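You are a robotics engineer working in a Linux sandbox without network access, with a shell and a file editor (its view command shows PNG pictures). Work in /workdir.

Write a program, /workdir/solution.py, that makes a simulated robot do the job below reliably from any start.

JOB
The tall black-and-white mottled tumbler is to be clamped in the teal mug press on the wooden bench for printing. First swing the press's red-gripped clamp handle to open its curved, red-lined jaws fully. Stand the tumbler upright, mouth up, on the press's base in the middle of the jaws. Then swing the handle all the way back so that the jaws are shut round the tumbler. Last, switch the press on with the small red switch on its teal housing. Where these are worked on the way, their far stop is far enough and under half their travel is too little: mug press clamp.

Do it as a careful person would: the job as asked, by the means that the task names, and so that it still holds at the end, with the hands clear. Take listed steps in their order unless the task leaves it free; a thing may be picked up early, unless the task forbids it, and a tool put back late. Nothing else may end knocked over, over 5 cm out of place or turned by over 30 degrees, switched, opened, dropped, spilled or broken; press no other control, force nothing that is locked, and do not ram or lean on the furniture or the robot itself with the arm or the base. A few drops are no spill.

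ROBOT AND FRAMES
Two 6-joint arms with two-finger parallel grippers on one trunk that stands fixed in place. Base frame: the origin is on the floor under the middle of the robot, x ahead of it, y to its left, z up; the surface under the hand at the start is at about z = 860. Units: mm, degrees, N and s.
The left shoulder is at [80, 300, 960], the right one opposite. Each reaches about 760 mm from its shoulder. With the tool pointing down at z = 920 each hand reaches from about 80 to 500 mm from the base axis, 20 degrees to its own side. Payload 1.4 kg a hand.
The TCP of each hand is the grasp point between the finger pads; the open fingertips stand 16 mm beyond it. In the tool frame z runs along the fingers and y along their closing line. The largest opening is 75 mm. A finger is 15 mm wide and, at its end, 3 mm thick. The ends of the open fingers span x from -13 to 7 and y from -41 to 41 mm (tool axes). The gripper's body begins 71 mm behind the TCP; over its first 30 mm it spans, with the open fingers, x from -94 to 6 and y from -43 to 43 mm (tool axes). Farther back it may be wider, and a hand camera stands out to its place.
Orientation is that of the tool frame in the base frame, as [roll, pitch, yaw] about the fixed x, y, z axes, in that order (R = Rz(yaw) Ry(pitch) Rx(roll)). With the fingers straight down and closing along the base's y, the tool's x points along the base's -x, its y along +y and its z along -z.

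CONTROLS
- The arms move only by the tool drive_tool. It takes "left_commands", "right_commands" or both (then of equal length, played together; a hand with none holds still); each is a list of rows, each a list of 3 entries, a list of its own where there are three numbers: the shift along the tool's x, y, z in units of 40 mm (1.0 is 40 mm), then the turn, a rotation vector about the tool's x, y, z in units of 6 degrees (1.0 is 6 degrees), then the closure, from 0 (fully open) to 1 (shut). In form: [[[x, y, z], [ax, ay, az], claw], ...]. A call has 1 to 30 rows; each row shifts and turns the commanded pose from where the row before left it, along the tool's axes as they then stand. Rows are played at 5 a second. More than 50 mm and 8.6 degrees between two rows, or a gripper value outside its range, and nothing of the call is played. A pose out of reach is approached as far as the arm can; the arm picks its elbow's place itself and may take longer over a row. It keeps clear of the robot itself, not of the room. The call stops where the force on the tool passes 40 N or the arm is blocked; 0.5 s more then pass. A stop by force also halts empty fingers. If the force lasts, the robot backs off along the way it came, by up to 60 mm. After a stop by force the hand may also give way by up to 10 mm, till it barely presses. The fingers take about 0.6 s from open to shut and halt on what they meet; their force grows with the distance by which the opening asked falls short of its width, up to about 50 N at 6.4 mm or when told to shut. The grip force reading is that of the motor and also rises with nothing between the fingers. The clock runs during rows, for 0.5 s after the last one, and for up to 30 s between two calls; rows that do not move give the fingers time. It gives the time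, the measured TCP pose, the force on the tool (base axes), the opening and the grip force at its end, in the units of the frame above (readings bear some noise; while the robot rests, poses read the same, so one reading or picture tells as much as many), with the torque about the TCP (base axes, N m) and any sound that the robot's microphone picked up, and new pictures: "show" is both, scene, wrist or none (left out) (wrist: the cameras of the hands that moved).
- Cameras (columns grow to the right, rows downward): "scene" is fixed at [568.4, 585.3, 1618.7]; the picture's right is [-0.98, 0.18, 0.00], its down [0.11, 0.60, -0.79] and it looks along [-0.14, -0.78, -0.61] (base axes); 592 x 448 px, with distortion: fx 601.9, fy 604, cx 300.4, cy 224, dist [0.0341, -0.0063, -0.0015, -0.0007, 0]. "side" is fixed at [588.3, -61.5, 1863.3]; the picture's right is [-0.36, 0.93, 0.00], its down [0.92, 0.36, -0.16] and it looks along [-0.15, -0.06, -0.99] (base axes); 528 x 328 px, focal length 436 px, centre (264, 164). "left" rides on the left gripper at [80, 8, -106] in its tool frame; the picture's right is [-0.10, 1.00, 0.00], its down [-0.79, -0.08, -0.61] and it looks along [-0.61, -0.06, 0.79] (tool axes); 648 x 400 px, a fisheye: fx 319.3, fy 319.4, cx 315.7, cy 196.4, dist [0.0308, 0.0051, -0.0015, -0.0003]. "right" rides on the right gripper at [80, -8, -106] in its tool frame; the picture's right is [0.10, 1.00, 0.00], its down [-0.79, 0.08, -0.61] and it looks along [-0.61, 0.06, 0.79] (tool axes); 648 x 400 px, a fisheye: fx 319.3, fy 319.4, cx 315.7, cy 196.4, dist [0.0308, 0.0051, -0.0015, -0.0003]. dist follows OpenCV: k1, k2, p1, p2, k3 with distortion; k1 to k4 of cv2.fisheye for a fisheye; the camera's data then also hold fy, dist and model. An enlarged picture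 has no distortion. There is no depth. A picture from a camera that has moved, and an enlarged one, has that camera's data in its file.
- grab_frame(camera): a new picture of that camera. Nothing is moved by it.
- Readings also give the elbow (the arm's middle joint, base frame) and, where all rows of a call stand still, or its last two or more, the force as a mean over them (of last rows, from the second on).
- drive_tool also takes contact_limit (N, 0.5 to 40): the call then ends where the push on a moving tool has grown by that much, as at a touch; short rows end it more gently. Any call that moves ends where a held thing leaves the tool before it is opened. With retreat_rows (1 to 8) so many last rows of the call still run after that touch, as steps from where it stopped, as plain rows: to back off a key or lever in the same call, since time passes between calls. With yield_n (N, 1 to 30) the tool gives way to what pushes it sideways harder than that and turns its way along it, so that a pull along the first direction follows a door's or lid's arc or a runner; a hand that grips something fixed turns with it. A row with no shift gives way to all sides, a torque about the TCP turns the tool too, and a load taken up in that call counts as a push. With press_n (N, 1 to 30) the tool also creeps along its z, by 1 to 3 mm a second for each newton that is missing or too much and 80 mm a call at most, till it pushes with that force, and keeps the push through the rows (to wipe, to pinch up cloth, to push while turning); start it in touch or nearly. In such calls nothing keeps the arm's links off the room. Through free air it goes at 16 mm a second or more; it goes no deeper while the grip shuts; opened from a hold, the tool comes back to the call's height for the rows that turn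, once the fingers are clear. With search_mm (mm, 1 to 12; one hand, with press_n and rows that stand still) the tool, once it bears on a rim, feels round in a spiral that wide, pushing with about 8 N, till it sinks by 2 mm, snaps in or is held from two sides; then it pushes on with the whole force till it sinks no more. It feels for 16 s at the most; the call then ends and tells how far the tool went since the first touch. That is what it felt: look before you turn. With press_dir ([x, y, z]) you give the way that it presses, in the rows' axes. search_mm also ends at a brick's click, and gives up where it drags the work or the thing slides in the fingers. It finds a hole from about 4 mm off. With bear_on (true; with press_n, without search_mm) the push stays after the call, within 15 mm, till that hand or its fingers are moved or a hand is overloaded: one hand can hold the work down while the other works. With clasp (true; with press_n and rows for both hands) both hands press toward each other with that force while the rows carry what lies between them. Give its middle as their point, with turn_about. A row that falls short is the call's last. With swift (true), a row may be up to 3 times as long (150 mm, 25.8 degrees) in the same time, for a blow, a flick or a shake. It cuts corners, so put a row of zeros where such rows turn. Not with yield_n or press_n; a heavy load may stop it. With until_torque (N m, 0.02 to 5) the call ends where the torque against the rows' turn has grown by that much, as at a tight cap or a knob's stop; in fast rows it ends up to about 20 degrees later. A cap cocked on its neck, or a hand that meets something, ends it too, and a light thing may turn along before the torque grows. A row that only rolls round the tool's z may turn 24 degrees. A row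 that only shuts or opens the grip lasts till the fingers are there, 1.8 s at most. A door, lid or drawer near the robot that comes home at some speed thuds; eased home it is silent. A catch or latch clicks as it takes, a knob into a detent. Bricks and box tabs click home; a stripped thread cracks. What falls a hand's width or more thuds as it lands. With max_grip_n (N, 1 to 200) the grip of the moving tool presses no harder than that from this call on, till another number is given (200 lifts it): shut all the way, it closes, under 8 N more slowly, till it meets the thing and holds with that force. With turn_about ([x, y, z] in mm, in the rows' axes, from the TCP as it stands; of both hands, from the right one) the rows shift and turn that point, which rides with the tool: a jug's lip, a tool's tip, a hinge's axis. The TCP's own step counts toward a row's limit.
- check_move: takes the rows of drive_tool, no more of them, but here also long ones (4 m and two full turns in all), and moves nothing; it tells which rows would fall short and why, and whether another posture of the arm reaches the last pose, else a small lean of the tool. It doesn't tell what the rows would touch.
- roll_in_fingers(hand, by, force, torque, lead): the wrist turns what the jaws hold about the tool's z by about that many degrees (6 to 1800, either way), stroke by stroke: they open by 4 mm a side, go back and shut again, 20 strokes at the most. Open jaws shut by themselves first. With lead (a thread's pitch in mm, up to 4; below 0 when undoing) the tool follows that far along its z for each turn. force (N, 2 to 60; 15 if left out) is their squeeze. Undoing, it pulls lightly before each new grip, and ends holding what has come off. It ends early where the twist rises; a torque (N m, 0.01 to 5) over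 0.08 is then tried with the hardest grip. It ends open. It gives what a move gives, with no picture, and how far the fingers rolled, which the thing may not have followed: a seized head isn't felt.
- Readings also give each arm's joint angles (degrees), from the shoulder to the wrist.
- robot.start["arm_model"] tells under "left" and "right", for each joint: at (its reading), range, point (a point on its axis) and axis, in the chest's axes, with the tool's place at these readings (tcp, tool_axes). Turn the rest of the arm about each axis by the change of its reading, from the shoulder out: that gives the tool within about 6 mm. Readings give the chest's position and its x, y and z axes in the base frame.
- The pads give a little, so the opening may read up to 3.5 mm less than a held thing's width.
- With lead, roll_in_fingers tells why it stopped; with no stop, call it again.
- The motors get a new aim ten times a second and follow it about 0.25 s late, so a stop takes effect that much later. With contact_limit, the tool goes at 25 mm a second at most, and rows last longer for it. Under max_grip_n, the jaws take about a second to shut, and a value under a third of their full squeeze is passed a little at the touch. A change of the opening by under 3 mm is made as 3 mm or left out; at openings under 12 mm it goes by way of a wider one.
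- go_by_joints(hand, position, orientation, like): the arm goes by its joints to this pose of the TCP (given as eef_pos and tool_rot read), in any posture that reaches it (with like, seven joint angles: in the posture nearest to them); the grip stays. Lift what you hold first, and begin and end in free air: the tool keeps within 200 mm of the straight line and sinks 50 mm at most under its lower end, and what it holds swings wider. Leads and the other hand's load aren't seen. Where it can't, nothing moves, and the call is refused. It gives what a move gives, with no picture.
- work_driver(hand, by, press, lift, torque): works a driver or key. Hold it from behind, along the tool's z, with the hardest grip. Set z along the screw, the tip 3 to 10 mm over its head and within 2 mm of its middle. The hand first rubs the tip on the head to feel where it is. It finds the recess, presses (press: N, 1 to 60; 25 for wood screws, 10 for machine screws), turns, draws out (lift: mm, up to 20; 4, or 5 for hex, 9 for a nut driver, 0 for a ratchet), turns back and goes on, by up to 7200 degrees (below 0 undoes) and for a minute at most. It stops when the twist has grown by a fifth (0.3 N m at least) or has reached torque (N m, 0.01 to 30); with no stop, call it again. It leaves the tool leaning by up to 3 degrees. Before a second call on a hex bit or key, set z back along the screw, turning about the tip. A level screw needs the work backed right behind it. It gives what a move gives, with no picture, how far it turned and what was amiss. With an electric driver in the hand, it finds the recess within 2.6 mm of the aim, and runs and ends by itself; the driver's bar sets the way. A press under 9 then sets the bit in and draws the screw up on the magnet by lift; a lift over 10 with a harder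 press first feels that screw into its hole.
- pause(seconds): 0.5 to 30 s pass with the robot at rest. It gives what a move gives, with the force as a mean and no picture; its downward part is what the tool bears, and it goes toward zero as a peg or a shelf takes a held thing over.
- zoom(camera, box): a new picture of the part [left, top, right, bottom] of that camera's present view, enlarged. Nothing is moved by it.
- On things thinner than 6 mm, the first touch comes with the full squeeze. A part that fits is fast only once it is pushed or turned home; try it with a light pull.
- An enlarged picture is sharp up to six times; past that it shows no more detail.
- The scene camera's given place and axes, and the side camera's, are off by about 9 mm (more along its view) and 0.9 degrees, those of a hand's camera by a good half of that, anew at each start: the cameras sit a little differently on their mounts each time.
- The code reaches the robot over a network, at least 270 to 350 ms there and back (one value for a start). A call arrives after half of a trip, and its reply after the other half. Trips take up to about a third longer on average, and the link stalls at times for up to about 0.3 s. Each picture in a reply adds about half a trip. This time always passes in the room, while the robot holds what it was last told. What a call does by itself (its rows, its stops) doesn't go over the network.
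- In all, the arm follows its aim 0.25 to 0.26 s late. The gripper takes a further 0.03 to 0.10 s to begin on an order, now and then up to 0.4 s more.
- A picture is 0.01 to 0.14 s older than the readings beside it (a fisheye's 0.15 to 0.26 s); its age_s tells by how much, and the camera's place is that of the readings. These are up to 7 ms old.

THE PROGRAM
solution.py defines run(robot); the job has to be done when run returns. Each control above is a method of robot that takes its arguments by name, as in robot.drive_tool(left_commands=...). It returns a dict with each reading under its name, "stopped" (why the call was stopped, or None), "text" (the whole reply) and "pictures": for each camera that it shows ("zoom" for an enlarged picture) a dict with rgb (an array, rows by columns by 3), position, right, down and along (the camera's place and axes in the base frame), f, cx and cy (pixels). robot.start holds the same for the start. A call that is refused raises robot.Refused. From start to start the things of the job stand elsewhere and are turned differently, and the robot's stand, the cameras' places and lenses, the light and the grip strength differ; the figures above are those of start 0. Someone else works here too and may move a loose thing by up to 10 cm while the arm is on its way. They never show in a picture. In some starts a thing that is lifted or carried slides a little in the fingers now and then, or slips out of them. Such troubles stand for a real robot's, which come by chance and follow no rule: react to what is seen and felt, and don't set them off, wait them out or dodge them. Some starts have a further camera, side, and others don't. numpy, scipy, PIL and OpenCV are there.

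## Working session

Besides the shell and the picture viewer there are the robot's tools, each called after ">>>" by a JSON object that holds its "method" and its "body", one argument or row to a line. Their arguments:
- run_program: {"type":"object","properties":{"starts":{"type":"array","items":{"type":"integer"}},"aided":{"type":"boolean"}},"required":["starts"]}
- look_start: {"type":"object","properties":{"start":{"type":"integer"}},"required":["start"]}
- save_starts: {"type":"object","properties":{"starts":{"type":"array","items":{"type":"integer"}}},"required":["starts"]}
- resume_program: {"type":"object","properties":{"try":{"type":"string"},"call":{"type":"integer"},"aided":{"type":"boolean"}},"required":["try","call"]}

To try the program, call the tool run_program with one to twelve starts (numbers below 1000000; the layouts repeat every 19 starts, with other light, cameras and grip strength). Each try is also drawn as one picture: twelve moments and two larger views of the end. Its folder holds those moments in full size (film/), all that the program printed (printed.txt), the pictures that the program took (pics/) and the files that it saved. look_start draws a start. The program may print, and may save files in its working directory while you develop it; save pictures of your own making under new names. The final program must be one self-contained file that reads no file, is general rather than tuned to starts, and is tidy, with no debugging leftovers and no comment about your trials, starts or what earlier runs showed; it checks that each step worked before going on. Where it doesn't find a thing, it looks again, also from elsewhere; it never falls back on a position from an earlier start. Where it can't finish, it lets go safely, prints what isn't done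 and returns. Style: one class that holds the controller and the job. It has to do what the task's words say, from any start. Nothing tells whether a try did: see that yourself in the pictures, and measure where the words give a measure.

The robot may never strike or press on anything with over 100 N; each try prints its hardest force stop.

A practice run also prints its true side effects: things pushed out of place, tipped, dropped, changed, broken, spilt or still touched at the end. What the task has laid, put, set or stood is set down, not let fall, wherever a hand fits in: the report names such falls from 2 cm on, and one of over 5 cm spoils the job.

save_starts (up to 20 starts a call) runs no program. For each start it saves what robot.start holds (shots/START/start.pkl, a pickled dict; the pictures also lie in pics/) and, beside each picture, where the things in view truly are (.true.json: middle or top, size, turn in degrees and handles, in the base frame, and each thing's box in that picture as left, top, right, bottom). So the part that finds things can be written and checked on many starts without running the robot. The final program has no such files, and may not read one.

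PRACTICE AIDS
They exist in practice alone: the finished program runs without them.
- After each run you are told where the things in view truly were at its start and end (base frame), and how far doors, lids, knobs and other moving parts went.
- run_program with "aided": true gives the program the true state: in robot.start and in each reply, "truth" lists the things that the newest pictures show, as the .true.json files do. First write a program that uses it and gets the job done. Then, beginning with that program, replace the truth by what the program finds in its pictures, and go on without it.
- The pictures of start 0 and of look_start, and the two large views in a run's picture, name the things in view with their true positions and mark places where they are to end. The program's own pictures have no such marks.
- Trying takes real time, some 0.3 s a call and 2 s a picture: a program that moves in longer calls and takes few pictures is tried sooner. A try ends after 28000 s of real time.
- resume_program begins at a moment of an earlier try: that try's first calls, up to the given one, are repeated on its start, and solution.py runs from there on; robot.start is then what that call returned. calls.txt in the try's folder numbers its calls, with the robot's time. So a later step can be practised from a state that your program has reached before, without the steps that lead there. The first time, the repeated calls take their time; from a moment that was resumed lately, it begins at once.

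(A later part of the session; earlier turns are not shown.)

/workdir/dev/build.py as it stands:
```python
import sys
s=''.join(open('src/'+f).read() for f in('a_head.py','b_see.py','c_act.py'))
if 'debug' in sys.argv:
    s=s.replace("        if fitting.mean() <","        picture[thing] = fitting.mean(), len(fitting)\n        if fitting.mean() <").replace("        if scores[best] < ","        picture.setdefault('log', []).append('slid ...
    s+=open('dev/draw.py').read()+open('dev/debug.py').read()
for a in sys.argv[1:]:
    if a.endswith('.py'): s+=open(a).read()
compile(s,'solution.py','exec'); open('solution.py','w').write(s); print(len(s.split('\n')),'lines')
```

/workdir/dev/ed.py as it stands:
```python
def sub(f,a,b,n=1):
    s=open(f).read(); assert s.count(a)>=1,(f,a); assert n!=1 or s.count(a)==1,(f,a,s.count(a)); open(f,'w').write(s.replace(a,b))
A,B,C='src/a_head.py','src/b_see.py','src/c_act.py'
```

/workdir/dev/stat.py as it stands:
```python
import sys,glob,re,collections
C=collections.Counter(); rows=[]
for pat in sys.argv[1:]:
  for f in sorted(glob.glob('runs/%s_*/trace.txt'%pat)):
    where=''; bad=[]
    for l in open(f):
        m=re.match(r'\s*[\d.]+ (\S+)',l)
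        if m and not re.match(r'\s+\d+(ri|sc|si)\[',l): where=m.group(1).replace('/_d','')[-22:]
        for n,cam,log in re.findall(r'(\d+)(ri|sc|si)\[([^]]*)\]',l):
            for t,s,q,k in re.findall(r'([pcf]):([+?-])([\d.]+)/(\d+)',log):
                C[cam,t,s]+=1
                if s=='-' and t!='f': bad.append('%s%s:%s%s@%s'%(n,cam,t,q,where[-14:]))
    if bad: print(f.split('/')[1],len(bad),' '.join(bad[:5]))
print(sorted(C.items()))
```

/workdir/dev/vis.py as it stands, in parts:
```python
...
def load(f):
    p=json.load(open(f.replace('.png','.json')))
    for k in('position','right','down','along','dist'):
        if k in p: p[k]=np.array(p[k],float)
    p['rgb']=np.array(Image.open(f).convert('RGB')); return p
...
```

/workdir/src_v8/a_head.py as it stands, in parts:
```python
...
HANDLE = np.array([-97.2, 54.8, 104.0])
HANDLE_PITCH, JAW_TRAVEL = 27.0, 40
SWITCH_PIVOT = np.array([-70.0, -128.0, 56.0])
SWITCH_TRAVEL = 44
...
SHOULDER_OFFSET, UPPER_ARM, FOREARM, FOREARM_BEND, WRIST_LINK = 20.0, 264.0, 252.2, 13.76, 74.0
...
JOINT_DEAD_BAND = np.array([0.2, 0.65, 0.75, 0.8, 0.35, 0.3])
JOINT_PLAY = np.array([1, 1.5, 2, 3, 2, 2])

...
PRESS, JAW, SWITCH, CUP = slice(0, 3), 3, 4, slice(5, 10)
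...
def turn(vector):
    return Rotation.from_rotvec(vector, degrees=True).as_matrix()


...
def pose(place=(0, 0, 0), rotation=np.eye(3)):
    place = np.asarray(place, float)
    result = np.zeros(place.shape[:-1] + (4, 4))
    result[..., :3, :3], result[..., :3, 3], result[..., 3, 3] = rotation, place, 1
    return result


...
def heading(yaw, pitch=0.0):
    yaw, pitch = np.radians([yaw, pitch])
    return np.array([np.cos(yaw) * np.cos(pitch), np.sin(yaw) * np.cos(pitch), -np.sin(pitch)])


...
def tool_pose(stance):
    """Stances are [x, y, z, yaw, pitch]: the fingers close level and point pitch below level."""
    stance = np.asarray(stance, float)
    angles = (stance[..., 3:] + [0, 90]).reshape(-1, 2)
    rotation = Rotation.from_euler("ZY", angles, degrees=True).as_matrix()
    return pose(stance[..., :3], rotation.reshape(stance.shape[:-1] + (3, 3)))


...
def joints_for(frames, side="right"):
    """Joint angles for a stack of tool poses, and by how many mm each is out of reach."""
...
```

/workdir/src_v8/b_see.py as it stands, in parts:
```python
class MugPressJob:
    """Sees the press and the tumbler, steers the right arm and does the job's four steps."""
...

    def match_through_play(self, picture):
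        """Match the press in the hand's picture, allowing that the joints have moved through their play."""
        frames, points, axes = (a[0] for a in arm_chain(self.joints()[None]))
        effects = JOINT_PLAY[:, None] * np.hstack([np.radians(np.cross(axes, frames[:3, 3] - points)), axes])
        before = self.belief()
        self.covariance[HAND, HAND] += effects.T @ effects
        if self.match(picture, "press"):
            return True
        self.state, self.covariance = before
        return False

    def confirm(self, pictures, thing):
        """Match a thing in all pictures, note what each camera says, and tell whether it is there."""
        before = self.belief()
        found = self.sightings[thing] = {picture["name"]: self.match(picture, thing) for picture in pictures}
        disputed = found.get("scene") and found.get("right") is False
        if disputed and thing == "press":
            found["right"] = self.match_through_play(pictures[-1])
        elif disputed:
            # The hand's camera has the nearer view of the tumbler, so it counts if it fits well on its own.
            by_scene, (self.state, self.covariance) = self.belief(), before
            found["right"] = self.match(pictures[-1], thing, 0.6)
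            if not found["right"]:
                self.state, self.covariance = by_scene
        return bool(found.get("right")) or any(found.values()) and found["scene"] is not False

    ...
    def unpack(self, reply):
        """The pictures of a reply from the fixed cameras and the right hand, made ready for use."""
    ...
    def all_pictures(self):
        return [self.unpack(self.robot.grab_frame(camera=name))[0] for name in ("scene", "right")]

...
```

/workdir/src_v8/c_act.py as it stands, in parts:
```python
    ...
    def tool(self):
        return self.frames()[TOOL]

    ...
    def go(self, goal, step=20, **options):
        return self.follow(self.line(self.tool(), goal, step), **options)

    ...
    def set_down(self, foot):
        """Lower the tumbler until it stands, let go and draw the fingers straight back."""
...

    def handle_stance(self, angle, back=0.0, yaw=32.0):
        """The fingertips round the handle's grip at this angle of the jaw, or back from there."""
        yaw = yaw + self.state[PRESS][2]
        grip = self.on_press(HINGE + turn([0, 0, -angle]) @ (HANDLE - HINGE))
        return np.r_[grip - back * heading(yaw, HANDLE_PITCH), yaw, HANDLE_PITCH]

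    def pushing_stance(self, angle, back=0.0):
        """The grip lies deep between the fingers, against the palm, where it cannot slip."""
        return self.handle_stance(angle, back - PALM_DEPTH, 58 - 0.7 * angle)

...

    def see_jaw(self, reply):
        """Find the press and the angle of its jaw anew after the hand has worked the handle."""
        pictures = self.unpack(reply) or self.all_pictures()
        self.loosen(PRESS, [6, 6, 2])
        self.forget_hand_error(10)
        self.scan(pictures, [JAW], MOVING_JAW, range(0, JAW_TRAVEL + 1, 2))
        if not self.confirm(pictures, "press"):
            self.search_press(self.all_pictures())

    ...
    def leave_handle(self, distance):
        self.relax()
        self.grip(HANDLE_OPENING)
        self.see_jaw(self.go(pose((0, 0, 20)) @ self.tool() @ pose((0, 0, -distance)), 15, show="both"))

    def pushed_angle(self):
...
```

```bash
cd /workdir && python - <<'EOF'
exec(open('dev/ed.py').read())
sub(A,'HANDLE_PITCH, JAW_TRAVEL = 27.0, 40\n','JAW_TRAVEL = 40\n')
sub(A,'JOINT_PLAY = np.array([1, 1.5, 2, 3, 2, 2])','JOINT_ERROR = np.array([1, 1.5, 2, 3, 2, 2])')
sub(B,'''    def match_through_play(self, picture):
        """Match the press in the hand's picture, allowing that the joints have moved through their play."""''','''    def match_loosely(self, picture):
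        """Match the press in the hand's picture, allowing for larger errors in the joints' readings."""''')
sub(B,'effects = JOINT_PLAY[','effects = JOINT_ERROR[')
sub(B,'self.match_through_play(pictures[-1])','self.match_loosely(pictures[-1])')
sub(C,'self.match_through_play(pictures[-1])','self.match_loosely(pictures[-1])')
sub(C,'''    def handle_stance(self, angle, back=0.0, yaw=32.0):
        """The fingertips round the handle's grip at this angle of the jaw, or back from there."""
''','''    def handle_stance(self, angle, back=0.0, yaw=32.0, pitch=22.0):
        """The fingertips round the handle's grip at this angle of the jaw, or back from there.

        The hand lies fairly flat, so that the arm need not stretch out fully, where it would shake.
        """
''')
sub(C,'return np.r_[grip - back * heading(yaw, HANDLE_PITCH), yaw, HANDLE_PITCH]','return np.r_[grip - back * heading(yaw, pitch), yaw, pitch]')
sub(C,'58 - 0.7 * angle)','58 - 0.7 * angle, 27.0)')
sub(C,'''    def see_jaw(self, reply):
        """Find the press and the angle of its jaw anew after the hand has worked the handle."""
        pictures = self.unpack(reply) or self.all_pictures()
''','''    def see_jaw(self):
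        """Find the press and the angle of its jaw anew after the hand has worked the handle."""
        pictures = self.all_pictures()
''')
sub(C,'''        self.see_jaw(self.go(pose((0, 0, 20)) @ self.tool() @ pose((0, 0, -distance)), 15, show="both"))
''','''        self.go(pose((0, 0, 20)) @ self.tool() @ pose((0, 0, -distance)), 15)
        self.see_jaw()
''')
EOF
cat > dev/off13.py <<'EOF'
import pickle,types
exec(''.join(open('src/'+f).read() for f in('a_head.py','b_see.py','c_act.py')))
np.set_printoptions(precision=0,suppress=True,linewidth=200)
st=pickle.load(open('shots/123/start.pkl','rb'))
j=MugPressJob(types.SimpleNamespace(start=st)); j.known={'press','cup'}
def span(S,H):
    g=tool_pose(S); f=pose(g[:,:3,3]-H[:3],turn(-H[3:])@g[:,:3,:3]); q,_=joints_for(f)
    fold=np.radians(q[:,2]-FOREARM_BEND); return np.sqrt(UPPER_ARM**2+FOREARM**2+2*UPPER_ARM*FOREARM*np.cos(fold))
Hb=np.array([-2,4,14,-.3,-4.2,.6])
for X in (690,700,640):
  j.state[PRESS]=X,-160,0; j.state[CUP]=X,-165,882,0,0
  print(X,'swing',span(np.array([j.handle_stance(a) for a in (-4,24,40,46)]),Hb),'push',span(np.array([j.pushing_stance(a) for a in (0,8,16,20,24)]),Hb))
EOF
python dev/off13.py; grep -h "open_clam/free_catc\(/_d\)\? 5 " runs/03[1-8]_*/trace.txt runs/02[0-3]_*/trace.txt | sed -E 's/ +/ /g' | cut -c1-150
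```

```text
690 swing [373. 430. 472. 488.] push [450. 456. 467. 474. 481.]
700 swing [382. 439. 481. 497.] push [460. 465. 476. 483. 491.]
640 swing [329. 386. 428. 444.] push [404. 410. 421. 428. 436.]
 79.5 open_clam/free_catc/_d 5 [621.1 -76.2 941.7 57.6 27.5] lead [ 0.5 1. -0.9 0. 0.8 0.1] F [-1.7 -1.4 0.8] o 55.7 g 0.1 
 98.1 open_clam/free_catc/_d 5 [672.8 -26.5 941.1 41. 26.2] lead [ 0.3 0.5 -1.5 3. 0.6 0.2] F [-14.1 -5. -5. ] o 13.9 g 59.6 
 97.0 open_clam/free_catc/_d 5 [671.6 -26.9 942.5 41.2 26.2] lead [ 0.3 0.9 -1.9 2.8 0.5 0.3] F [-12.5 -4.5 -3.3] o 13.6 g 60.0 
 97.2 open_clam/free_catc/_d 5 [671.2 -19.4 941.3 41.2 26. ] lead [ 0.3 -0.5 0. 3. 1.4 0.1] F [-13.3 -5.2 -5.5] o 13.8 g 59.8 
106.3 open_clam/free_catc/_d 5 [613. -22. 949.5 40.8 25.5] lead [ 0.1 0.6 -0.9 2.3 0.4 -0.4] F [-4.5 -2.3 -1.8] o 13.6 g 58.2 
 83.6 open_clam/free_catc/_d 5 [562.1 -72.9 944.5 58.2 27. ] lead [ 0.3 1. -0.8 -0.7 0.5 0.3] F [-5.7 -2.3 0. ] o 55.9 g 0.1 
102.2 open_clam/free_catc/_d 5 [610.6 -24.2 949.6 41.1 25.3] lead [ 0.2 1. -1.4 3.3 0.6 -0.6] F [-9.6 -4. -2.6] o 13.7 g 55.9 
108.9 open_clam/free_catc/_d 5 [672.1 -24.4 943.3 41.6 25.8] lead [ 0.4 -0.4 0.2 2.5 1.2 0.2] F [-10.5 -4.5 -4.2] o 13.6 g 59.9 
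 90.7 open_clam/free_catc/_d 5 [672.5 -25.5 940.5 41. 26.5] lead [ 0.2 0.3 -0.9 2.6 0.3 0.3] F [-10.9 -4.2 -4. ] o 13.9 g 59.8 
 94.0 open_clam/free_catc/_d 5 [670.5 -19.9 943.1 41.1 25.5] lead [ 0.3 0.6 -1.9 4. 1.1 -0.1] F [-10.2 -4.2 -4.6] o 13.5 g 59.9 
 84.7 open_clam/free_catc/_d 5 [561.7 -72.9 943.7 58.1 27.1] lead [ 0.2 1. -0.9 -0.8 0.2 0.4] F [-8. -2.1 -0.8] o 55.9 g 0.1 
103.7 open_clam/free_catc/_d 5 [610.9 -24. 950.8 41.4 25.1] lead [ 0.3 1. -1.2 3. 0.8 -0.3] F [-9.6 -4.2 -2.4] o 13.7 g 56.3 
109.2 open_clam/free_catc/_d 5 [671.4 -24.9 942. 41. 26.1] lead [ 0.3 -0.2 -0. 2.3 0.5 0.2] F [-12.8 -5.2 -4.7] o 13.7 g 59.5 
 75.8 open_clam/free_catc/_d 5 [619.5 -70. 943.1 57.5 27.2] lead [ 0.4 0.7 -0.2 -1.3 0.6 0.6] F [-7.5 -3.6 -0.3] o 56.0 g 0.1 
 94.8 open_clam/free_catc/_d 5 [670.6 -20.3 942.3 41. 25.6] lead [ 0.3 0.3 -1.1 3.2 1. 0.1] F [-11.2 -4.2 -4.6] o 13.8 g 60.1 
 90.5 open_clam/free_catc/_d 5 [671.1 -26.7 940.5 40.9 26.4] lead [ 0.3 0.7 -2. 3.3 0.5 0.3] F [-12.5 -4.7 -4.3] o 13.9 g 60.0 
 96.5 open_clam/free_catc/_d 5 [671.1 -19.8 945.2 40.8 25.7] lead [ 0.3 0.4 -0.9 3.5 0.8 -0.3] F [-11.9 -5. -4.2] o 13.5 g 59.8 
 99.2 open_clam/free_catc/_d 5 [616.2 -21.9 948.6 40.7 25.6] lead [ 0.1 0.6 -0.7 2.9 0.4 0. ] F [-9.4 -3.7 -2.3] o 13.6 g 52.1 
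 92.3 open_clam/free_catc/_d 5 [619.4 -25.2 945.7 40.9 25.9] lead [ 0.2 0.4 -0.6 2.1 0.5 -0.1] F [-11.2 -4.5 -2.8] o 13.6 g 50.5 
 91.2 open_clam/free_catc/_d 5 [667.7 -21.5 945.9 41. 26.1] lead [ 0.1 1.1 -1.6 3. 0.2 0.4] F [-1.4 -1.1 -0.9] o 13.8 g 50.2 
153.7 open_clam/free_catc/_d 5 [659.3 -20.7 946.9 41.4 26.1] lead [ 0.3 0.6 -0.7 1.9 0.6 -0.2] F [-11.8 -4.3 -3. ] o 14.0 g 50.2 
 77.2 open_clam/free_catc/_d 5 [561.8 -71. 944.3 58. 27.1] lead [ 0.4 0.6 -0.2 -1.2 0.3 0.1] F [-8.7 -3.3 0.4] o 55.8 g 0.1 
 98.0 open_clam/free_catc/_d 5 [611.4 -19. 949.7 41.2 24.9] lead [ 0.2 0.3 -0.6 3.6 0.7 -0.6] F [-8.3 -4.4 -3.4] o 13.9 g 57.5 
 79.4 open_clam/free_catc/_d 5 [568. -68.6 944.4 56.9 27.3] lead [ 0.3 1.1 -0.9 -0.6 0.3 0.1] F [-5.8 -2.8 0.3] o 55.9 g 0.1 
 97.3 open_clam/free_catc/_d 5 [618. -23.8 941.2 40.2 26.9] lead [ 0.3 0.6 -1.5 1.8 0.2 0.4] F [-9.8 -4.2 -3.3] o 13.7 g 54.1 
 95.3 open_clam/free_catc/_d 5 [616.1 -21.6 946.5 40.8 25.9] lead [ 0.1 0.5 -0.8 2.2 0.4 0. ] F [-9.1 -4. -2.8] o 13.8 g 52.1 
348.6 open_clam/free_catc/_d 5 [628.5 -20.6 934.4 43. 30.8] lead [ 2.1 -7.5 12.8 -9.4 4.3 1.1] F [-8.5 -4.8 0.1] o 17.4 g 54.0 
467.6 open_clam/free_catc/_d 5 [688. 8.9 942.5 27.7 26.2] lead [ 0.5 0. -0.4 1. -0.2 -0. ] F [-6.5 -4.8 -3.4] o 13.9 g 53.9 
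541.4 open_clam/free_catc/_d 5 [687.6 5.9 942.6 27.2 26.8] lead [ 0.1 0.1 -0. -0.2 -0.3 -0.1] F [-1.6 -1.1 -0.4] o 13.9 g 54.0 
 99.8 open_clam/free_catc/_d 5 [671.9 -21.6 945.1 40.2 25.9] lead [ 0.1 0.7 -1.4 3. 0.6 -0.3] F [-13.5 -5.1 -3.5] o 13.5 g 59.5 
 97.8 open_clam/free_catc/_d 5 [668.9 -22. 947.2 40.8 26. ] lead [ 0.1 0.6 -0.9 2.3 0.2 0.3] F [-13.3 -4.5 -2.8] o 13.6 g 50.1 
 74.6 open_clam/free_catc/_d 5 [563.6 -74.6 943.8 57.8 27. ] lead [ 0.2 1. -0.8 -0.3 0.2 0.3] F [-5.9 -2.6 0.6] o 55.8 g 0.0 
 97.0 open_clam/free_catc/_d 5 [612.6 -24.9 948. 41.2 25.4] lead [ 0.2 0.7 -1.1 3. 0.7 -0.2] F [-8.7 -4.3 -2.8] o 13.8 g 58.2 
106.8 open_clam/free_catc/_d 5 [663.3 -24.8 943.1 40.9 26.1] lead [ 0.3 0.5 -1.2 3.1 0.6 -0.3] F [-13.5 -5.1 -4.2] o 13.8 g 56.6 
```

```bash
cd /workdir && python dev/build.py debug
```

```text
1351 lines
```

>>> {"method": "run_program", "body": {
  "starts": [123,1016,127,200],
  "aided": true
}}

```text
start 123: the program ran to its end; ended at 274 s after 106 calls; force stops 0; side effects: none; picture: runs/039_start123/film.png
truly, at the start (base frame, mm): mug press clamp middle [663.0, -125.0, 928.0], turned to 0.0 degrees (shut 0.0, open 40.0); tall tumbler middle [440.0, -239.0, 965.0], turned 79.0 degrees; mug press cuff top [690.0, -160.0, 882.0], turned -90.0 degrees; mug press power switch middle [610.0, -288.0, 912.0], turned to -0.0 degrees (shut 0.0, open 44.0); jar candle middle [547.0, 412.0, 900.0], turned -12.0 degrees; badge blank middle [490.0, 100.0, 864.0], turned 90.0 degrees; mug press middle [710.0, -200.0, 935.0], turned -90.0 degrees; craft bench column 4 top drawer middle [597.0, -171.0, 727.0], slid to 0.0 (shut 0.0, open 410.0); craft paint bottle middle [635.0, 370.0, 907.0], turned -160.0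 degrees; badge blank middle [565.0, 100.0, 864.0], turned 90.0 degrees; craft bench column 3 top drawer middle [592.0, 275.0, 706.0], slid to 0.0 (shut 0.0, open 410.0); badge press middle [685.0, 230.0, 922.0], turned -90.0 degrees; badge blank middle [640.0, 100.0, 864.0], turned 90.0 degrees; tag engraver start button middle [614.0, 550.0, 913.0], slid to -0.0 (shut 0.0, open 3.0); twine spool middle [717.0, 389.0, 890.0], turned -154.0 degrees; craft bench column 4 second drawer middle [597.0, -171.0, 580.0], slid to 0.0 (shut 0.0, open 410.0)
truly, at the end (base frame, mm): mug press clamp middle [663.0, -125.0, 928.0], turned to 0.0 degrees (shut 0.0, open 40.0); tall tumbler middle [693.0, -166.0, 987.0], turned 84.0 degrees; mug press cuff top [690.0, -160.0, 882.0], turned -90.0 degrees; mug press power switch middle [610.0, -288.0, 920.0], turned to 44.0 degrees (shut 0.0, open 44.0); jar candle middle [547.0, 412.0, 900.0], turned -12.0 degrees; badge blank middle [490.0, 100.0, 864.0], turned 90.0 degrees; craft paint bottle middle [635.0, 370.0, 907.0], turned -160.0 degrees; badge blank middle [565.0, 100.0, 864.0], turned 90.0 degrees; craft bench column 3 top drawer middle [592.0, 275.0, 706.0], slid to 0.0 (shut 0.0, open 410.0); badge press middle [685.0, 230.0, 922.0], turned -90.0 degrees; badge blank middle [640.0, 100.0, 864.0], turned 90.0 degrees; tag engraver start button middle [614.0, 550.0, 913.0], slid to -0.0 (shut 0.0, open 3.0); twine spool middle [717.0, 389.0, 890.0], turned -154.0 degrees; pet tag middle [480.0, 660.0, 861.0], turned -90.0 degrees; badge press lever middle [741.0, 230.0, 1084.0], turned to -0.0 degrees (shut 0.0, open 65.0); mug press middle [710.0, -200.0, 935.0], turned -90.0 degrees
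truly, parts that move: mug press clamp turns from 0 (shut) to 40 (open) degrees: 0 at the start, 0 to 40 on the way, 0 at the end; mug press power switch turns from 0 (shut) to 44 (open) degrees: -0 at the start, -0 to 44 on the way, 44 at the end; craft bench column 4 top drawer slides from 0 (shut) to 410 (open) mm: 0 at the start, 0 to 0 on the way, 0 at the end; craft bench column 3 top drawer slides from 0 (shut) to 410 (open) mm: 0 at the start, 0 to 0 on the way, 0 at the end; tag engraver start button slides from 0 (shut) to 3 (open) mm: -0 at the start, -0 to -0 on the way, -0 at the end; craft bench column 4 second drawer slides from 0 (shut) to 410 (open) mm: 0 at the start, 0 to 0 on the way, 0 at the end; air purifier door turns from 0 (shut) to 110 (open) degrees: 0 at the start, 0 to 0 on the way, 0 at the end; badge press lever turns from 0 (shut) to 65 (open) degrees: -0 at the start, -0 to -0 on the way, -0 at the end
The tumbler is clamped in the press, and the press is on.
t 273.8 pics 91

start 1016: the program ran to its end; ended at 307 s after 127 calls; force stops 0; side effects: none; picture: runs/039_start1016/film.png
truly, at the start (base frame, mm): mug press clamp middle [663.0, -125.0, 928.0], turned to 0.0 degrees (shut 0.0, open 40.0); tall tumbler middle [440.0, -239.0, 965.0], turned 79.0 degrees; mug press cuff top [690.0, -160.0, 882.0], turned -90.0 degrees; mug press power switch middle [610.0, -288.0, 912.0], turned to -0.0 degrees (shut 0.0, open 44.0); jar candle middle [547.0, 412.0, 900.0], turned -12.0 degrees; badge blank middle [490.0, 100.0, 864.0], turned 90.0 degrees; mug press middle [710.0, -200.0, 935.0], turned -90.0 degrees; craft bench column 4 top drawer middle [597.0, -171.0, 727.0], slid to 0.0 (shut 0.0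, open 410.0); craft paint bottle middle [635.0, 370.0, 907.0], turned -160.0 degrees; badge blank middle [565.0, 100.0, 864.0], turned 90.0 degrees; craft bench column 3 top drawer middle [592.0, 275.0, 706.0], slid to 0.0 (shut 0.0, open 410.0); badge press middle [685.0, 230.0, 922.0], turned -90.0 degrees; badge blank middle [640.0, 100.0, 864.0], turned 90.0 degrees; twine spool middle [717.0, 389.0, 890.0], turned -154.0 degrees; tag engraver start button middle [614.0, 550.0, 913.0], slid to -0.0 (shut 0.0, open 3.0); craft bench column 4 second drawer middle [597.0, -171.0, 580.0], slid to 0.0 (shut 0.0, open 410.0)
truly, at the end (base frame, mm): mug press clamp middle [663.0, -125.0, 928.0], turned to 0.0 degrees (shut 0.0, open 40.0); tall tumbler middle [693.0, -166.0, 987.0], turned 102.0 degrees; mug press cuff top [690.0, -160.0, 882.0], turned -90.0 degrees; mug press power switch middle [610.0, -288.0, 920.0], turned to 44.0 degrees (shut 0.0, open 44.0); jar candle middle [547.0, 412.0, 900.0], turned -12.0 degrees; badge blank middle [490.0, 100.0, 864.0], turned 90.0 degrees; craft paint bottle middle [635.0, 370.0, 907.0], turned -160.0 degrees; badge blank middle [565.0, 100.0, 864.0], turned 90.0 degrees; craft bench column 3 top drawer middle [592.0, 275.0, 706.0], slid to 0.0 (shut 0.0, open 410.0); badge press middle [685.0, 230.0, 922.0], turned -90.0 degrees; badge blank middle [640.0, 100.0, 864.0], turned 90.0 degrees; twine spool middle [717.0, 389.0, 890.0], turned -154.0 degrees; tag engraver start button middle [614.0, 550.0, 913.0], slid to -0.0 (shut 0.0, open 3.0); pet tag middle [480.0, 660.0, 861.0], turned -90.0 degrees; badge press lever middle [741.0, 230.0, 1084.0], turned to -0.0 degrees (shut 0.0, open 65.0); mug press middle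 [710.0, -200.0, 935.0], turned -90.0 degrees
truly, parts that move: mug press clamp turns from 0 (shut) to 40 (open) degrees: 0 at the start, 0 to 40 on the way, 0 at the end; mug press power switch turns from 0 (shut) to 44 (open) degrees: -0 at the start, -0 to 44 on the way, 44 at the end; craft bench column 4 top drawer slides from 0 (shut) to 410 (open) mm: 0 at the start, 0 to 0 on the way, 0 at the end; craft bench column 3 top drawer slides from 0 (shut) to 410 (open) mm: 0 at the start, 0 to 0 on the way, 0 at the end; tag engraver start button slides from 0 (shut) to 3 (open) mm: -0 at the start, -0 to -0 on the way, -0 at the end; craft bench column 4 second drawer slides from 0 (shut) to 410 (open) mm: 0 at the start, 0 to 0 on the way, 0 at the end; badge press lever turns from 0 (shut) to 65 (open) degrees: -0 at the start, -0 to -0 on the way, -0 at the end
The tumbler is clamped in the press, and the press is on.
t 306.7 pics 109

start 127: the program ran to its end; ended at 257 s after 106 calls; force stops 0; side effects: none; picture: runs/039_start127/film.png
truly, at the start (base frame, mm): mug press clamp middle [663.0, -125.0, 928.0], turned to 0.0 degrees (shut 0.0, open 40.0); tall tumbler middle [460.0, -138.0, 965.0], turned 58.0 degrees; mug press cuff top [690.0, -160.0, 882.0], turned -90.0 degrees; mug press power switch middle [610.0, -288.0, 912.0], turned to -0.0 degrees (shut 0.0, open 44.0); jar candle middle [547.0, 412.0, 900.0], turned -12.0 degrees; badge blank middle [490.0, 100.0, 864.0], turned 90.0 degrees; craft paint bottle middle [635.0, 370.0, 907.0], turned -160.0 degrees; badge blank middle [565.0, 100.0, 864.0], turned 90.0 degrees; craft bench column 3 top drawer middle [592.0, 275.0, 706.0], slid to 0.0 (shut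 0.0, open 410.0); craft bench column 4 top drawer middle [597.0, -171.0, 727.0], slid to 0.0 (shut 0.0, open 410.0); badge press middle [685.0, 230.0, 922.0], turned -90.0 degrees; badge blank middle [640.0, 100.0, 864.0], turned 90.0 degrees; mug press middle [710.0, -200.0, 935.0], turned -90.0 degrees; twine spool middle [717.0, 389.0, 890.0], turned -154.0 degrees; tag engraver start button middle [614.0, 550.0, 913.0], slid to -0.0 (shut 0.0, open 3.0); pet tag middle [480.0, 660.0, 861.0], turned -90.0 degrees
truly, at the end (base frame, mm): mug press clamp middle [661.0, -126.0, 928.0], turned to 0.0 degrees (shut 0.0, open 40.0); tall tumbler middle [690.0, -165.0, 987.0], turned 49.0 degrees; mug press cuff top [688.0, -160.0, 882.0], turned -89.0 degrees; mug press power switch middle [610.0, -289.0, 920.0], turned to 44.0 degrees (shut 0.0, open 44.0); jar candle middle [547.0, 412.0, 900.0], turned -12.0 degrees; badge blank middle [490.0, 100.0, 864.0], turned 90.0 degrees; craft paint bottle middle [635.0, 370.0, 907.0], turned -160.0 degrees; badge blank middle [565.0, 100.0, 864.0], turned 90.0 degrees; craft bench column 3 top drawer middle [592.0, 275.0, 706.0], slid to 0.0 (shut 0.0, open 410.0); badge press middle [685.0, 230.0, 922.0], turned -90.0 degrees; badge blank middle [640.0, 100.0, 864.0], turned 90.0 degrees; twine spool middle [717.0, 389.0, 890.0], turned -154.0 degrees; tag engraver start button middle [614.0, 550.0, 913.0], slid to -0.0 (shut 0.0, open 3.0); pet tag middle [480.0, 660.0, 861.0], turned -90.0 degrees; badge press lever middle [741.0, 230.0, 1084.0], turned to -0.0 degrees (shut 0.0, open 65.0); craft bench column 3 second drawer middle [592.0, 275.0, 523.0], slid to 0.0 (shut 0.0, open 410.0)
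truly, parts that move: mug press clamp turns from 0 (shut) to 40 (open) degrees: 0 at the start, 0 to 40 on the way, 0 at the end; mug press power switch turns from 0 (shut) to 44 (open) degrees: -0 at the start, -0 to 44 on the way, 44 at the end; craft bench column 3 top drawer slides from 0 (shut) to 410 (open) mm: 0 at the start, 0 to 0 on the way, 0 at the end; craft bench column 4 top drawer slides from 0 (shut) to 410 (open) mm: 0 at the start, 0 to 0 on the way, 0 at the end; tag engraver start button slides from 0 (shut) to 3 (open) mm: -0 at the start, -0 to -0 on the way, -0 at the end; badge press lever turns from 0 (shut) to 65 (open) degrees: -0 at the start, -0 to -0 on the way, -0 at the end; craft bench column 3 second drawer slides from 0 (shut) to 410 (open) mm: 0 at the start, 0 to 0 on the way, 0 at the end
The tumbler is clamped in the press, and the press is on.
t 256.4 pics 92

start 200: the program ran to its end; ended at 280 s after 114 calls; force stops 0; side effects: none; picture: runs/039_start200/film.png
truly, at the start (base frame, mm): mug press clamp middle [613.0, -125.0, 928.0], turned to 0.0 degrees (shut 0.0, open 40.0); tall tumbler middle [359.0, -179.0, 965.0], turned -27.0 degrees; mug press cuff top [640.0, -160.0, 882.0], turned -90.0 degrees; mug press power switch middle [560.0, -288.0, 912.0], turned to -0.0 degrees (shut 0.0, open 44.0); jar candle middle [497.0, 412.0, 900.0], turned -12.0 degrees; craft paint bottle middle [585.0, 370.0, 907.0], turned -160.0 degrees; badge blank middle [440.0, 100.0, 864.0], turned 90.0 degrees; craft bench column 3 top drawer middle [542.0, 275.0, 706.0], slid to 0.0 (shut 0.0, open 410.0); badge blank middle [515.0, 100.0, 864.0], turned 90.0 degrees; craft bench column 4 top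 drawer middle [547.0, -171.0, 727.0], slid to 0.0 (shut 0.0, open 410.0); badge press middle [635.0, 230.0, 922.0], turned -90.0 degrees; mug press middle [660.0, -200.0, 935.0], turned -90.0 degrees; badge blank middle [590.0, 100.0, 864.0], turned 90.0 degrees; twine spool middle [667.0, 389.0, 890.0], turned -154.0 degrees; tag engraver start button middle [564.0, 550.0, 913.0], slid to -0.0 (shut 0.0, open 3.0); badge press lever middle [691.0, 230.0, 1084.0], turned to -0.0 degrees (shut 0.0, open 65.0)
truly, at the end (base frame, mm): mug press clamp middle [613.0, -125.0, 928.0], turned to 0.0 degrees (shut 0.0, open 40.0); tall tumbler middle [642.0, -165.0, 987.0], turned -37.0 degrees; mug press cuff top [640.0, -160.0, 882.0], turned -90.0 degrees; mug press power switch middle [560.0, -288.0, 920.0], turned to 44.0 degrees (shut 0.0, open 44.0); jar candle middle [497.0, 412.0, 900.0], turned -12.0 degrees; craft paint bottle middle [585.0, 370.0, 907.0], turned -160.0 degrees; badge blank middle [440.0, 100.0, 864.0], turned 90.0 degrees; craft bench column 3 top drawer middle [542.0, 275.0, 706.0], slid to 0.0 (shut 0.0, open 410.0); badge blank middle [515.0, 100.0, 864.0], turned 90.0 degrees; badge press middle [635.0, 230.0, 922.0], turned -90.0 degrees; badge blank middle [590.0, 100.0, 864.0], turned 90.0 degrees; twine spool middle [667.0, 389.0, 890.0], turned -154.0 degrees; tag engraver start button middle [564.0, 550.0, 913.0], slid to -0.0 (shut 0.0, open 3.0); badge press lever middle [691.0, 230.0, 1084.0], turned to -0.0 degrees (shut 0.0, open 65.0); pet tag middle [430.0, 660.0, 861.0], turned -90.0 degrees; mug press middle [660.0, -200.0, 935.0], turned -90.0 degrees
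truly, parts that move: mug press clamp turns from 0 (shut) to 40 (open) degrees: 0 at the start, 0 to 40 on the way, 0 at the end; mug press power switch turns from 0 (shut) to 44 (open) degrees: -0 at the start, -0 to 44 on the way, 44 at the end; craft bench column 3 top drawer slides from 0 (shut) to 410 (open) mm: 0 at the start, 0 to 0 on the way, 0 at the end; craft bench column 4 top drawer slides from 0 (shut) to 410 (open) mm: 0 at the start, 0 to 0 on the way, 0 at the end; tag engraver start button slides from 0 (shut) to 3 (open) mm: -0 at the start, -0 to -0 on the way, -0 at the end; badge press lever turns from 0 (shut) to 65 (open) degrees: -0 at the start, -0 to -0 on the way, -0 at the end; craft bench column 3 second drawer slides from 0 (shut) to 410 (open) mm: 0 at the start, 0 to 0 on the way, 0 at the end
The tumbler is clamped in the press, and the press is on.
t 279.4 pics 93
```

```bash
cd /workdir && python dev/stat.py 039; python dev/sum.py 039; grep -hE "swing_han(/_d)? [0-9]+ " runs/039_*/trace.txt | sed -E 's/ +/ /g' | cut -c1-170
```

```text
039_start1016 7 2si:p0.43@ 59ri:p0.49@seat_cup/servo 70ri:p0.48@pick_cup/servo 73ri:p0.35@pick_cup/servo 75ri:p0.33@pick_cup/servo
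039_start123 2 2si:c0.21@ 62ri:p0.45@seat_cup/servo
039_start127 6 2si:c0.34@ 22ri:p0.47@/set_down/grip 24ri:p0.46@/set_down/grip 24ri:p0.38@/set_down/grip 45sc:c0.49@ick_cup/travel
039_start200 5 1sc:c0.21@ 5ri:c0.20@rvey/look_roun 17sc:c0.49@up/carry/servo 64ri:p0.50@seat_cup/servo 64ri:p0.50@seat_cup/servo
[(('ri', 'c', '+'), 190), (('ri', 'c', '-'), 2), (('ri', 'c', '?'), 13), (('ri', 'f', '+'), 16), (('ri', 'p', '+'), 230), (('ri', 'p', '-'), 12), (('sc', 'c', '+'), 114), (('sc', 'c', '-'), 3), (('sc', 'p', '+'), 133), (('si', 'c', '+'), 2), (('si', 'c', '-'), 2), (('si', 'p', '+'), 3), (('si', 'p', '-'), 1)]
039_start1016 catch [9, 17, 28, 30, 27, 15] sw [6, 7, 8, 14] seat (4.0, -5.0) maxtilt 2.0 moves [] picks 3 stops [] cut 0 bad 7 side True  
039_start123 catch [14, 19, 23, 25, 29, 17] sw [5, 7, 10, 10] seat (4.0, -5.0) maxtilt 2.0 moves [] picks 2 stops [] cut 0 bad 2 side True  
039_start127 catch [10, 19, 22, 31, 21] sw [6, 8, 8] seat (2.0, -5.0) maxtilt 1.0 moves [] picks 2 stops [] cut 0 bad 6 side True  
039_start200 catch [10, 16, 26, 29, 30, 30, 16] sw [3, 8, 7] seat (2.0, -5.0) maxtilt 1.0 moves [] picks 2 stops [] cut 0 bad 5 side True  round
120.4 open_clam/swing_han/_d 11 [678.6 -26.8 962. 31.1 26.7] lead [ 0.1 3.1 -1.4 -5.3 -0.4 0.1] F [-21.3 -9. 3. ] o 19.4 g 60.0 
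255.6 shut_clam/swing_han/_d 22 [ 602. -110.2 956.1 31.3 21.7] lead [-1. -2.2 1. 1.5 -1. -1.2] F [15.1 7.4 -3.8] o 19.4 g 60.0 heard: click
126.3 open_clam/swing_han/_d 11 [679.3 -19.9 965. 30.8 25.5] lead [ 0.1 3.2 -2.1 -3.7 -0.1 0. ] F [-19.1 -8.3 2.5] o 19.0 g 60.2 
223.6 shut_clam/swing_han/_d 22 [ 600.3 -105.9 957.2 31.5 21.6] lead [-0.7 -2.1 0.9 1.4 -0.4 -1. ] F [13.8 7.1 -3.8] o 19.5 g 59.6 heard: click
115.1 open_clam/swing_han/_d 11 [678.8 -22. 962.3 31.6 26.3] lead [ 0.1 2.5 -0.7 -5.2 -0.2 0.6] F [-21. -8.9 2.5] o 18.9 g 50.1 
210.3 shut_clam/swing_han/_d 22 [ 605.4 -104.5 961.5 31.7 19.5] lead [-1. -3.1 1. 4.2 -1. -1. ] F [19.5 9.8 -6.1] o 18.2 g 49.8 heard: click
133.9 open_clam/swing_han/_d 11 [623.9 -23.5 964.3 31. 25. ] lead [ 0. 2.5 -1.1 -3.8 -0.6 -0.1] F [-16.9 -7.6 3. ] o 19.0 g 58.1 
231.0 shut_clam/swing_han/_d 22 [ 544.3 -107.9 963.5 31.6 20.7] lead [-0.8 -2.3 1. 2. -1.1 -0.6] F [13.5 8.8 -4.6] o 19.4 g 57.5 heard: click
```

```bash
cd /workdir && n=$(grep -n "seat_cup/servo" runs/039_start1016/trace.txt | head -1 | cut -d: -f1); sed -E 's/ +/ /g; s/\/_d//; s/ lead \[[^]]*\]//; s/ press \[.*//; s/stand_cup\///' runs/039_start1016/trace.txt | sed -n "$((n+2)),$((n+46))p" | cut -c1-290
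```

```text
166.2 seat_cup/servo 4 [ 599.4 -154. 1008.3 15.3 14.9] F [-6.4 -0.8 -3. ] o 65.2 g 59.9 
 56sc[p:+0.84/313 c:+0.93/67] 57ri[slide0/0.77 p:+0.74/133 c:+0.81/26] P [ 699. -163. -0.3 40.1 -0. ] cup [ 599.8 -153.2 894.9] [-0.2 0. ] inhand [-1.2 0.5 0.5] H [-4.1 -0.5 16.4 -1.3 -3.6 0.2] TRUE cup [591.0, -151.0] tilt 1 foot 893.0
169.9 seat_cup/servo 9 [ 682.3 -153.5 1008.7 13.3 15.1] F [-8.8 -1.6 -3. ] o 65.2 g 59.8 
 58sc[p:+0.92/218 c:+0.95/60] 59ri[slide0/0.78 p:-0.49/102 p:+0.54/106 c:+0.85/27] P [ 699.1 -163. -0.3 40.1 -0. ] cup [ 682.4 -153.8 895.4] [-0.7 -0.3] inhand [-0.7 0.5 0.1] H [-3.9 -1.4 16. -1.4 -4.2 0.7] TRUE cup [673.0, -151.0] tilt 1 foot 894.0
172.6 seat_cup/servo 3 [ 700.4 -168.2 1008.8 11.7 14.8] F [-8.3 -1.4 -3.1] o 65.2 g 59.5 
 60sc[p:+0.86/209 c:+1.00/59] 61ri[slide0/0.72 p:+0.60/110 c:+0.96/26] P [ 699.1 -163. -0.3 40.1 -0. ] cup [ 700.6 -167.6 894.2] [ 0. -0.1] inhand [-0.5 0.3 0.4] H [-4.1 -1.1 15.5 -1.3 -3.8 0.2] TRUE cup [691.0, -165.0] tilt 0 foot 893.0
175.6 seat_cup/set_down 5 [ 702.9 -168.5 997.1 11.3 13.8] F [2.7 0.9 0.9] o 65.0 g 59.5 
177.0 seat_cup/set_down/relax 1 [ 702.7 -167.9 996.6 11.3 14.1] F [-4.5 -0.7 -1.5] o 65.0 g 59.9 
179.2 seat_cup/set_down/grip 0 [ 702.9 -168.3 997.4 11.3 13.9] F [ 0.4 0. -0.1] o 75.1 g 0.2 
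 62ri[p:+0.60/108 c:+0.94/31] P [ 698.9 -163. -0.3 40.1 -0. ] cup [ 705.8 -166.7 882. ] [ 0. -0.] inhand [0.4 1.2 3.5] H [-4. -1.4 15.9 -1.2 -3.6 -0.1] TRUE cup [696.0, -164.0] tilt 0 foot 882.0
181.6 seat_cup/set_down 6 [ 669.6 -174.7 991.9 11. 14.6] F [4.2 0.7 0. ] o 75.1 g 0.0 
183.7 tand_cup/seat_cup/set_down/back_off 4 [ 607.4 -187.1 987.8 11.1 15.1] F [ 5.7 1.4 -0.3] o 75.1 g 0.0 
 63sc[p:+0.87/263 c:+0.97/116] 64ri[p:+0.79/228 c:+0.92/61] 65sc[p:+0.83/279 c:+0.98/116] 66ri[p:+0.82/213 c:+0.90/50] P [ 699. -162.8 -0.4 40.1 -0. ] cup [ 705.1 -167.1 882. ] [0. 0.1] inhand [-31.6 1.1 94.7] H [-3.5 -1.5 17. -1.3 -3.5 0. ] TRUE cup [696.0, -164.0] tilt 0 foot 882.0
188.1 pick_cup/grip 0 [ 607.4 -187.4 990.5 11.2 14.8] F [ 3.9 1. -0.1] o 75.1 g 0.0 
191.3 pick_cup/servo 10 [ 615.7 -155.7 987.9 -8.1 16.7] F [-6.3 -3.5 -0.5] o 75.1 g 0.0 
 67ri[p:+0.84/199 c:+0.99/72] P [ 698.9 -162.9 -0.4 40.1 -0. ] cup [ 705.3 -167.3 882. ] [0. 0.1] inhand [-34.4 0.6 83.8] H [-2.7 -0.7 16. -0.7 -2.7 -0.1] TRUE cup [696.0, -164.0] tilt 0 foot 882.0
194.2 pick_cup/servo 6 [ 666.2 -161. 994.5 -8.3 15.5] F [-3.6 -0.1 0.7] o 75.1 g 0.1 
 68ri[p:+0.73/142 c:+0.98/54] P [ 699. -163.2 -0.4 40.1 -0. ] cup [ 705.8 -167.7 882. ] [0. 0.] inhand [-13.1 -2.2 39.6] H [-3.9 0.8 15.6 -0.8 -2.4 0.1] TRUE cup [696.0, -164.0] tilt 0 foot 882.0
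196.0 pick_cup/servo 1 [ 667.6 -161. 998.1 -8.3 14.8] F [4.1 1.8 0.6] o 75.1 g 0.0 
 69ri[p:+0.68/139 c:+0.98/53] P [ 699. -163.2 -0.4 40.1 -0. ] cup [ 706.1 -167.7 882. ] [0. 0.] inhand [-9. -1. 38.1] H [-4. 0.8 15.4 -0.8 -2.4 0.1] TRUE cup [696.0, -164.0] tilt 0 foot 882.0
198.4 pick_cup/servo 4 [ 706.7 -170.1 994.4 -8.6 15.3] F [-7.8 -1.9 -0.7] o 75.1 g 0.0 
 70ri[p:-0.48/83] 71sc[p:+0.90/214 c:+0.93/46] 72ri[p:+0.52/83 c:+1.00/33] P [ 699.1 -163.1 -0.4 40.1 -0. ] cup [ 705.8 -167.4 882. ] [0. 0.] inhand [-1.4 3.1 -1.6] H [-4. 0.1 15.3 -0.9 -2.2 -0. ] TRUE cup [696.0, -164.0] tilt 0 foot 882.0
201.5 pick_cup/servo 1 [ 706.8 -167.9 997.9 -8.5 15. ] F [ 0.4 -0.2 -1.1] o 75.1 g 0.0 
 73ri[p:-0.35/82] 74sc[p:+0.89/214 c:+0.95/44] 75ri[p:-0.33/82 p:+0.58/85 c:+1.00/33] P [ 699.1 -163.1 -0.4 40.1 -0. ] cup [ 705.8 -167.2 882. ] [-0. 0.] inhand [ 2. 2.7 -1.7] H [-3.2 -2.2 15.8 -0.9 -2.6 -0.1] TRUE cup [696.0, -164.0] tilt 0 foot 882.0
204.4 pick_cup/relax 1 [ 707.8 -170.6 998.5 -8.6 14.5] F [-4.6 -1.4 -0.8] o 75.1 g 0.1 
206.8 pick_cup/grip 0 [ 708. -170.2 998.9 -8.6 14.6] F [-5.7 -1.7 -0.2] o 69.6 g 59.9 
210.2 seat_cup/servo 11 [ 687.8 -153.2 1009.3 12.8 14.4] F [ 7.7 2.3 -2. ] o 69.6 g 60.4 
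 76sc[p:+0.90/222 c:+0.96/56] 77ri[slide0/0.79 p:-0.50/101 p:-0.23/103 c:+0.88/24] P [ 699.2 -163. -0.4 40.1 -0. ] cup [ 685.2 -153.3 892.3] [-0.4 -0.1] inhand [ 2.3 0.8 -1.2] H [-3.7 -2.6 14. -1.3 -2.4 -0.1] TRUE cup [675.0, -149.0] tilt 1 foot 894.0
212.9 seat_cup/servo 3 [ 702.1 -167.6 1019.7 12. 13.7] F [-10.6 -1.7 -3.8] o 69.6 g 60.0 
 78sc[p:+0.87/204 c:+0.98/58] 79ri[slide-3/0.79 p:+0.52/110 c:+0.80/25] P [ 699.3 -163.1 -0.4 40.1 -0. ] cup [ 699.3 -166.2 907. ] [-1.5 -0. ] inhand [ 0.2 0.8 -1.7] H [-4.9 -1.6 15.8 -1.2 -3.1 -0.3] TRUE cup [690.0, -163.0] tilt 2 foot 905.0
215.3 seat_cup/servo 2 [ 702.1 -168.9 1012.6 11.6 14. ] F [-5.7 -0.6 -2.3] o 69.6 g 59.7 
 80sc[p:+0.85/209 c:+0.98/58] 81ri[slide0/0.80 p:+0.62/107 c:+1.00/22] P [ 699.3 -163.1 -0.4 40.1 -0. ] cup [ 700.4 -168.4 897.4] [-0.4 -0.2] inhand [ 0.3 0.9 -1.7] H [-4.7 -1.7 15.4 -1.3 -3.3 -0.4] TRUE cup [691.0, -165.0] tilt 1 foot 896.0
218.5 seat_cup/set_down 6 [ 702.8 -167.7 997.8 11.7 12.8] F [-3.3 -0.5 0.3] o 69.6 g 60.0 
219.9 seat_cup/set_down/relax 1 [ 702.4 -167.7 997.4 11.7 12.9] F [ 1. 0. -1.1] o 69.6 g 60.1 
222.3 seat_cup/set_down/grip 0 [ 702.5 -167.8 997.5 11.7 12.9] F [-1.1 -0.3 -0.8] o 75.1 g 0.0 
 82ri[p:+0.60/108 c:+0.89/28] P [ 699.1 -162.9 -0.4 40.1 -0. ] cup [ 704. -167.2 882. ] [ 0. -0.] inhand [1. 1. 1.7] H [-4.4 -2.3 15.8 -1.2 -3.4 -0.5] TRUE cup [694.0, -165.0] tilt 0 foot 882.0
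224.8 seat_cup/set_down 6 [ 666.9 -174.3 991.1 11.7 13.9] F [ 6.6 1. -0.8] o 75.1 g 0.1 
226.8 tand_cup/seat_cup/set_down/back_off 4 [ 602.1 -187.7 984.9 11.7 14.5] F [ 5.6 1. -0.1] o 75.1 g 0.0 
 83sc[p:+0.85/303 c:+0.95/116] 84ri[p:+0.79/235 c:+0.92/64] 85sc[p:+0.83/295 c:+0.95/116] 86ri[p:+0.82/221 c:+0.92/64] P [ 699.1 -162.8 -0.4 40. -0. ] cup [ 703.4 -167.9 882. ] [0. 0.1] inhand [-33.5 -1.2 97.7] H [-3.5 -2.4 17.4 -1.3 -3.5 -0.2] TRUE cup [694.0, -165.0] tilt 0 foot 882.0
231.6 shut_clam/swing_han/reach_for/grip 0 [ 602.4 -188. 987.9 12.1 14. ] F [ 2.8 0.4 -1.6] o 56.0 g 0.1 
 route 8 gap 42 26 26 top 1002 [627.8 -58.3 988.3 31.6 22. ]
235.5 hut_clam/swing_han/reach_for/travel 8 [628. -58. 980.5 31.3 22.6] F [-7.6 -2.2 -0.7] o 56.0 g 0.0 
 87sc[p:+0.82/279 c:+0.98/86] 88ri[p:+0.81/97 c:+0.97/33] P [ 699. -163. -0.4 40. -0. ] cup [ 703.5 -168.5 882. ] [0. 0.1] inhand [ -16.8 -134.7 -4.2] H [-1. 0.6 15.3 -0.6 -3.9 0.5] TRUE cup [694.0, -165.0] tilt 0 foot 882.0
238.1 shut_clam/swing_han/reach_for/servo 3 [649.4 -45.6 969.8 31.5 23. ] F [-7.1 -3.6 -0.8] o 56.0 g 0.0 
 89ri[p:+0.85/115 c:+0.96/23] P [ 698.9 -162.7 -0.3 40. -0. ] cup [ 703.4 -168.1 882. ] [0. 0.1] inhand [ -17.8 -130. -27.2] H [ 0.5 -1.5 15.1 -0.7 -3.8 0.5] TRUE cup [694.0, -165.0] tilt 0 foot 882.0
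```

```bash
cd /workdir && python - <<'EOF'
import re,glob,numpy as np
R=[]
for f in sorted(glob.glob('runs/02[0-4]_*/trace.txt')+glob.glob('runs/03[1-9]_*/trace.txt')):
    L=open(f).read().split('\n')
    for i,l in enumerate(L):
        if re.search(r'seat_cup/set_down(/_d)? \d+ ',l) and 'relax' in L[i+1]:
            g=lambda l:[np.array(t.split(','),float) for t in re.search(r'TRUE cup \[([^\]]*)\].* press \[([^\]]*)\]',l).groups()]
            try:
                a,p=g(L[i-1]); b,q=g([x for x in L[i:i+9] if 'TRUE cup' in x and 'press' in x][0])
            except Exception: continue
            R.append([*(a-p),*(b-q)]); print(f[5:-10],a-p,b-q,end=' | ')
R=np.array(R); print(); print(len(R),np.median(R,0),R.std(0))
EOF
```

```text
020_start107 [-25.  -8.] [-25.  -6.] | 020_start107 [ 0. -4.] [ 2. -4.] | 020_start121 [ 0. -6.] [ 2. -5.] | 020_start127 [-29.  -6.] [-28.  -6.] | 020_start127 [ 2. -5.] [ 3. -5.] | 020_start38 [ 1. -7.] [ 3. -6.] | 020_start49 [ 0. -3.] [ 2. -3.] | 020_start54 [ 0. -6.] [ 2. -6.] | 021_start107 [ 0. -4.] [ 1. -5.] | 021_start123 [ 0. -5.] [ 2. -4.] | 021_start127 [ 2. -5.] [ 3. -6.] | 023_start105 [ 0. -3.] [ 1. -3.] | 023_start23 [ 0. -4.] [ 3. -5.] | 031_start1016 [-2. -5.] [ 0. -5.] | 031_start1016 [-15. -12.] [11.  3.] | 031_start1016 [-1. -5.] [ 1. -5.] | 035_start1016 [ 1. -6.] [ 5. -5.] | 035_start123 [-1. -5.] [ 3. -4.] | 035_start200 [-1. -5.] [ 0. -5.] | 035_start231 [-2. -4.] [ 0. -4.] | 035_start256 [ 2. -4.] [ 5. -6.] | 035_start256 [ 0. -5.] [ 2. -4.] | 036_start1016 [ 0. -4.] [ 3. -4.] | 036_start123 [ 3. -7.] [ 5. -4.] | 036_start123 [-2. -6.] [ 1. -6.] | 036_start231 [ 0. -3.] [ 2. -3.] | 036_start256 [ 0. -6.] [ 7. -5.] | 036_start256 [-2. -7.] [ 1. -6.] | 039_start1016 [ 1. -5.] [ 6. -4.] | 039_start1016 [ 1. -5.]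 [ 4. -5.] | 039_start123 [ 0. -6.] [ 4. -5.] | 039_start127 [ 1. -5.] [ 2. -5.] | 039_start200 [ 0. -5.] [ 2. -5.] | 
33 [ 0. -5.  2. -5.] [6.97180469 1.6636336  7.34409428 1.6148985 ]
```

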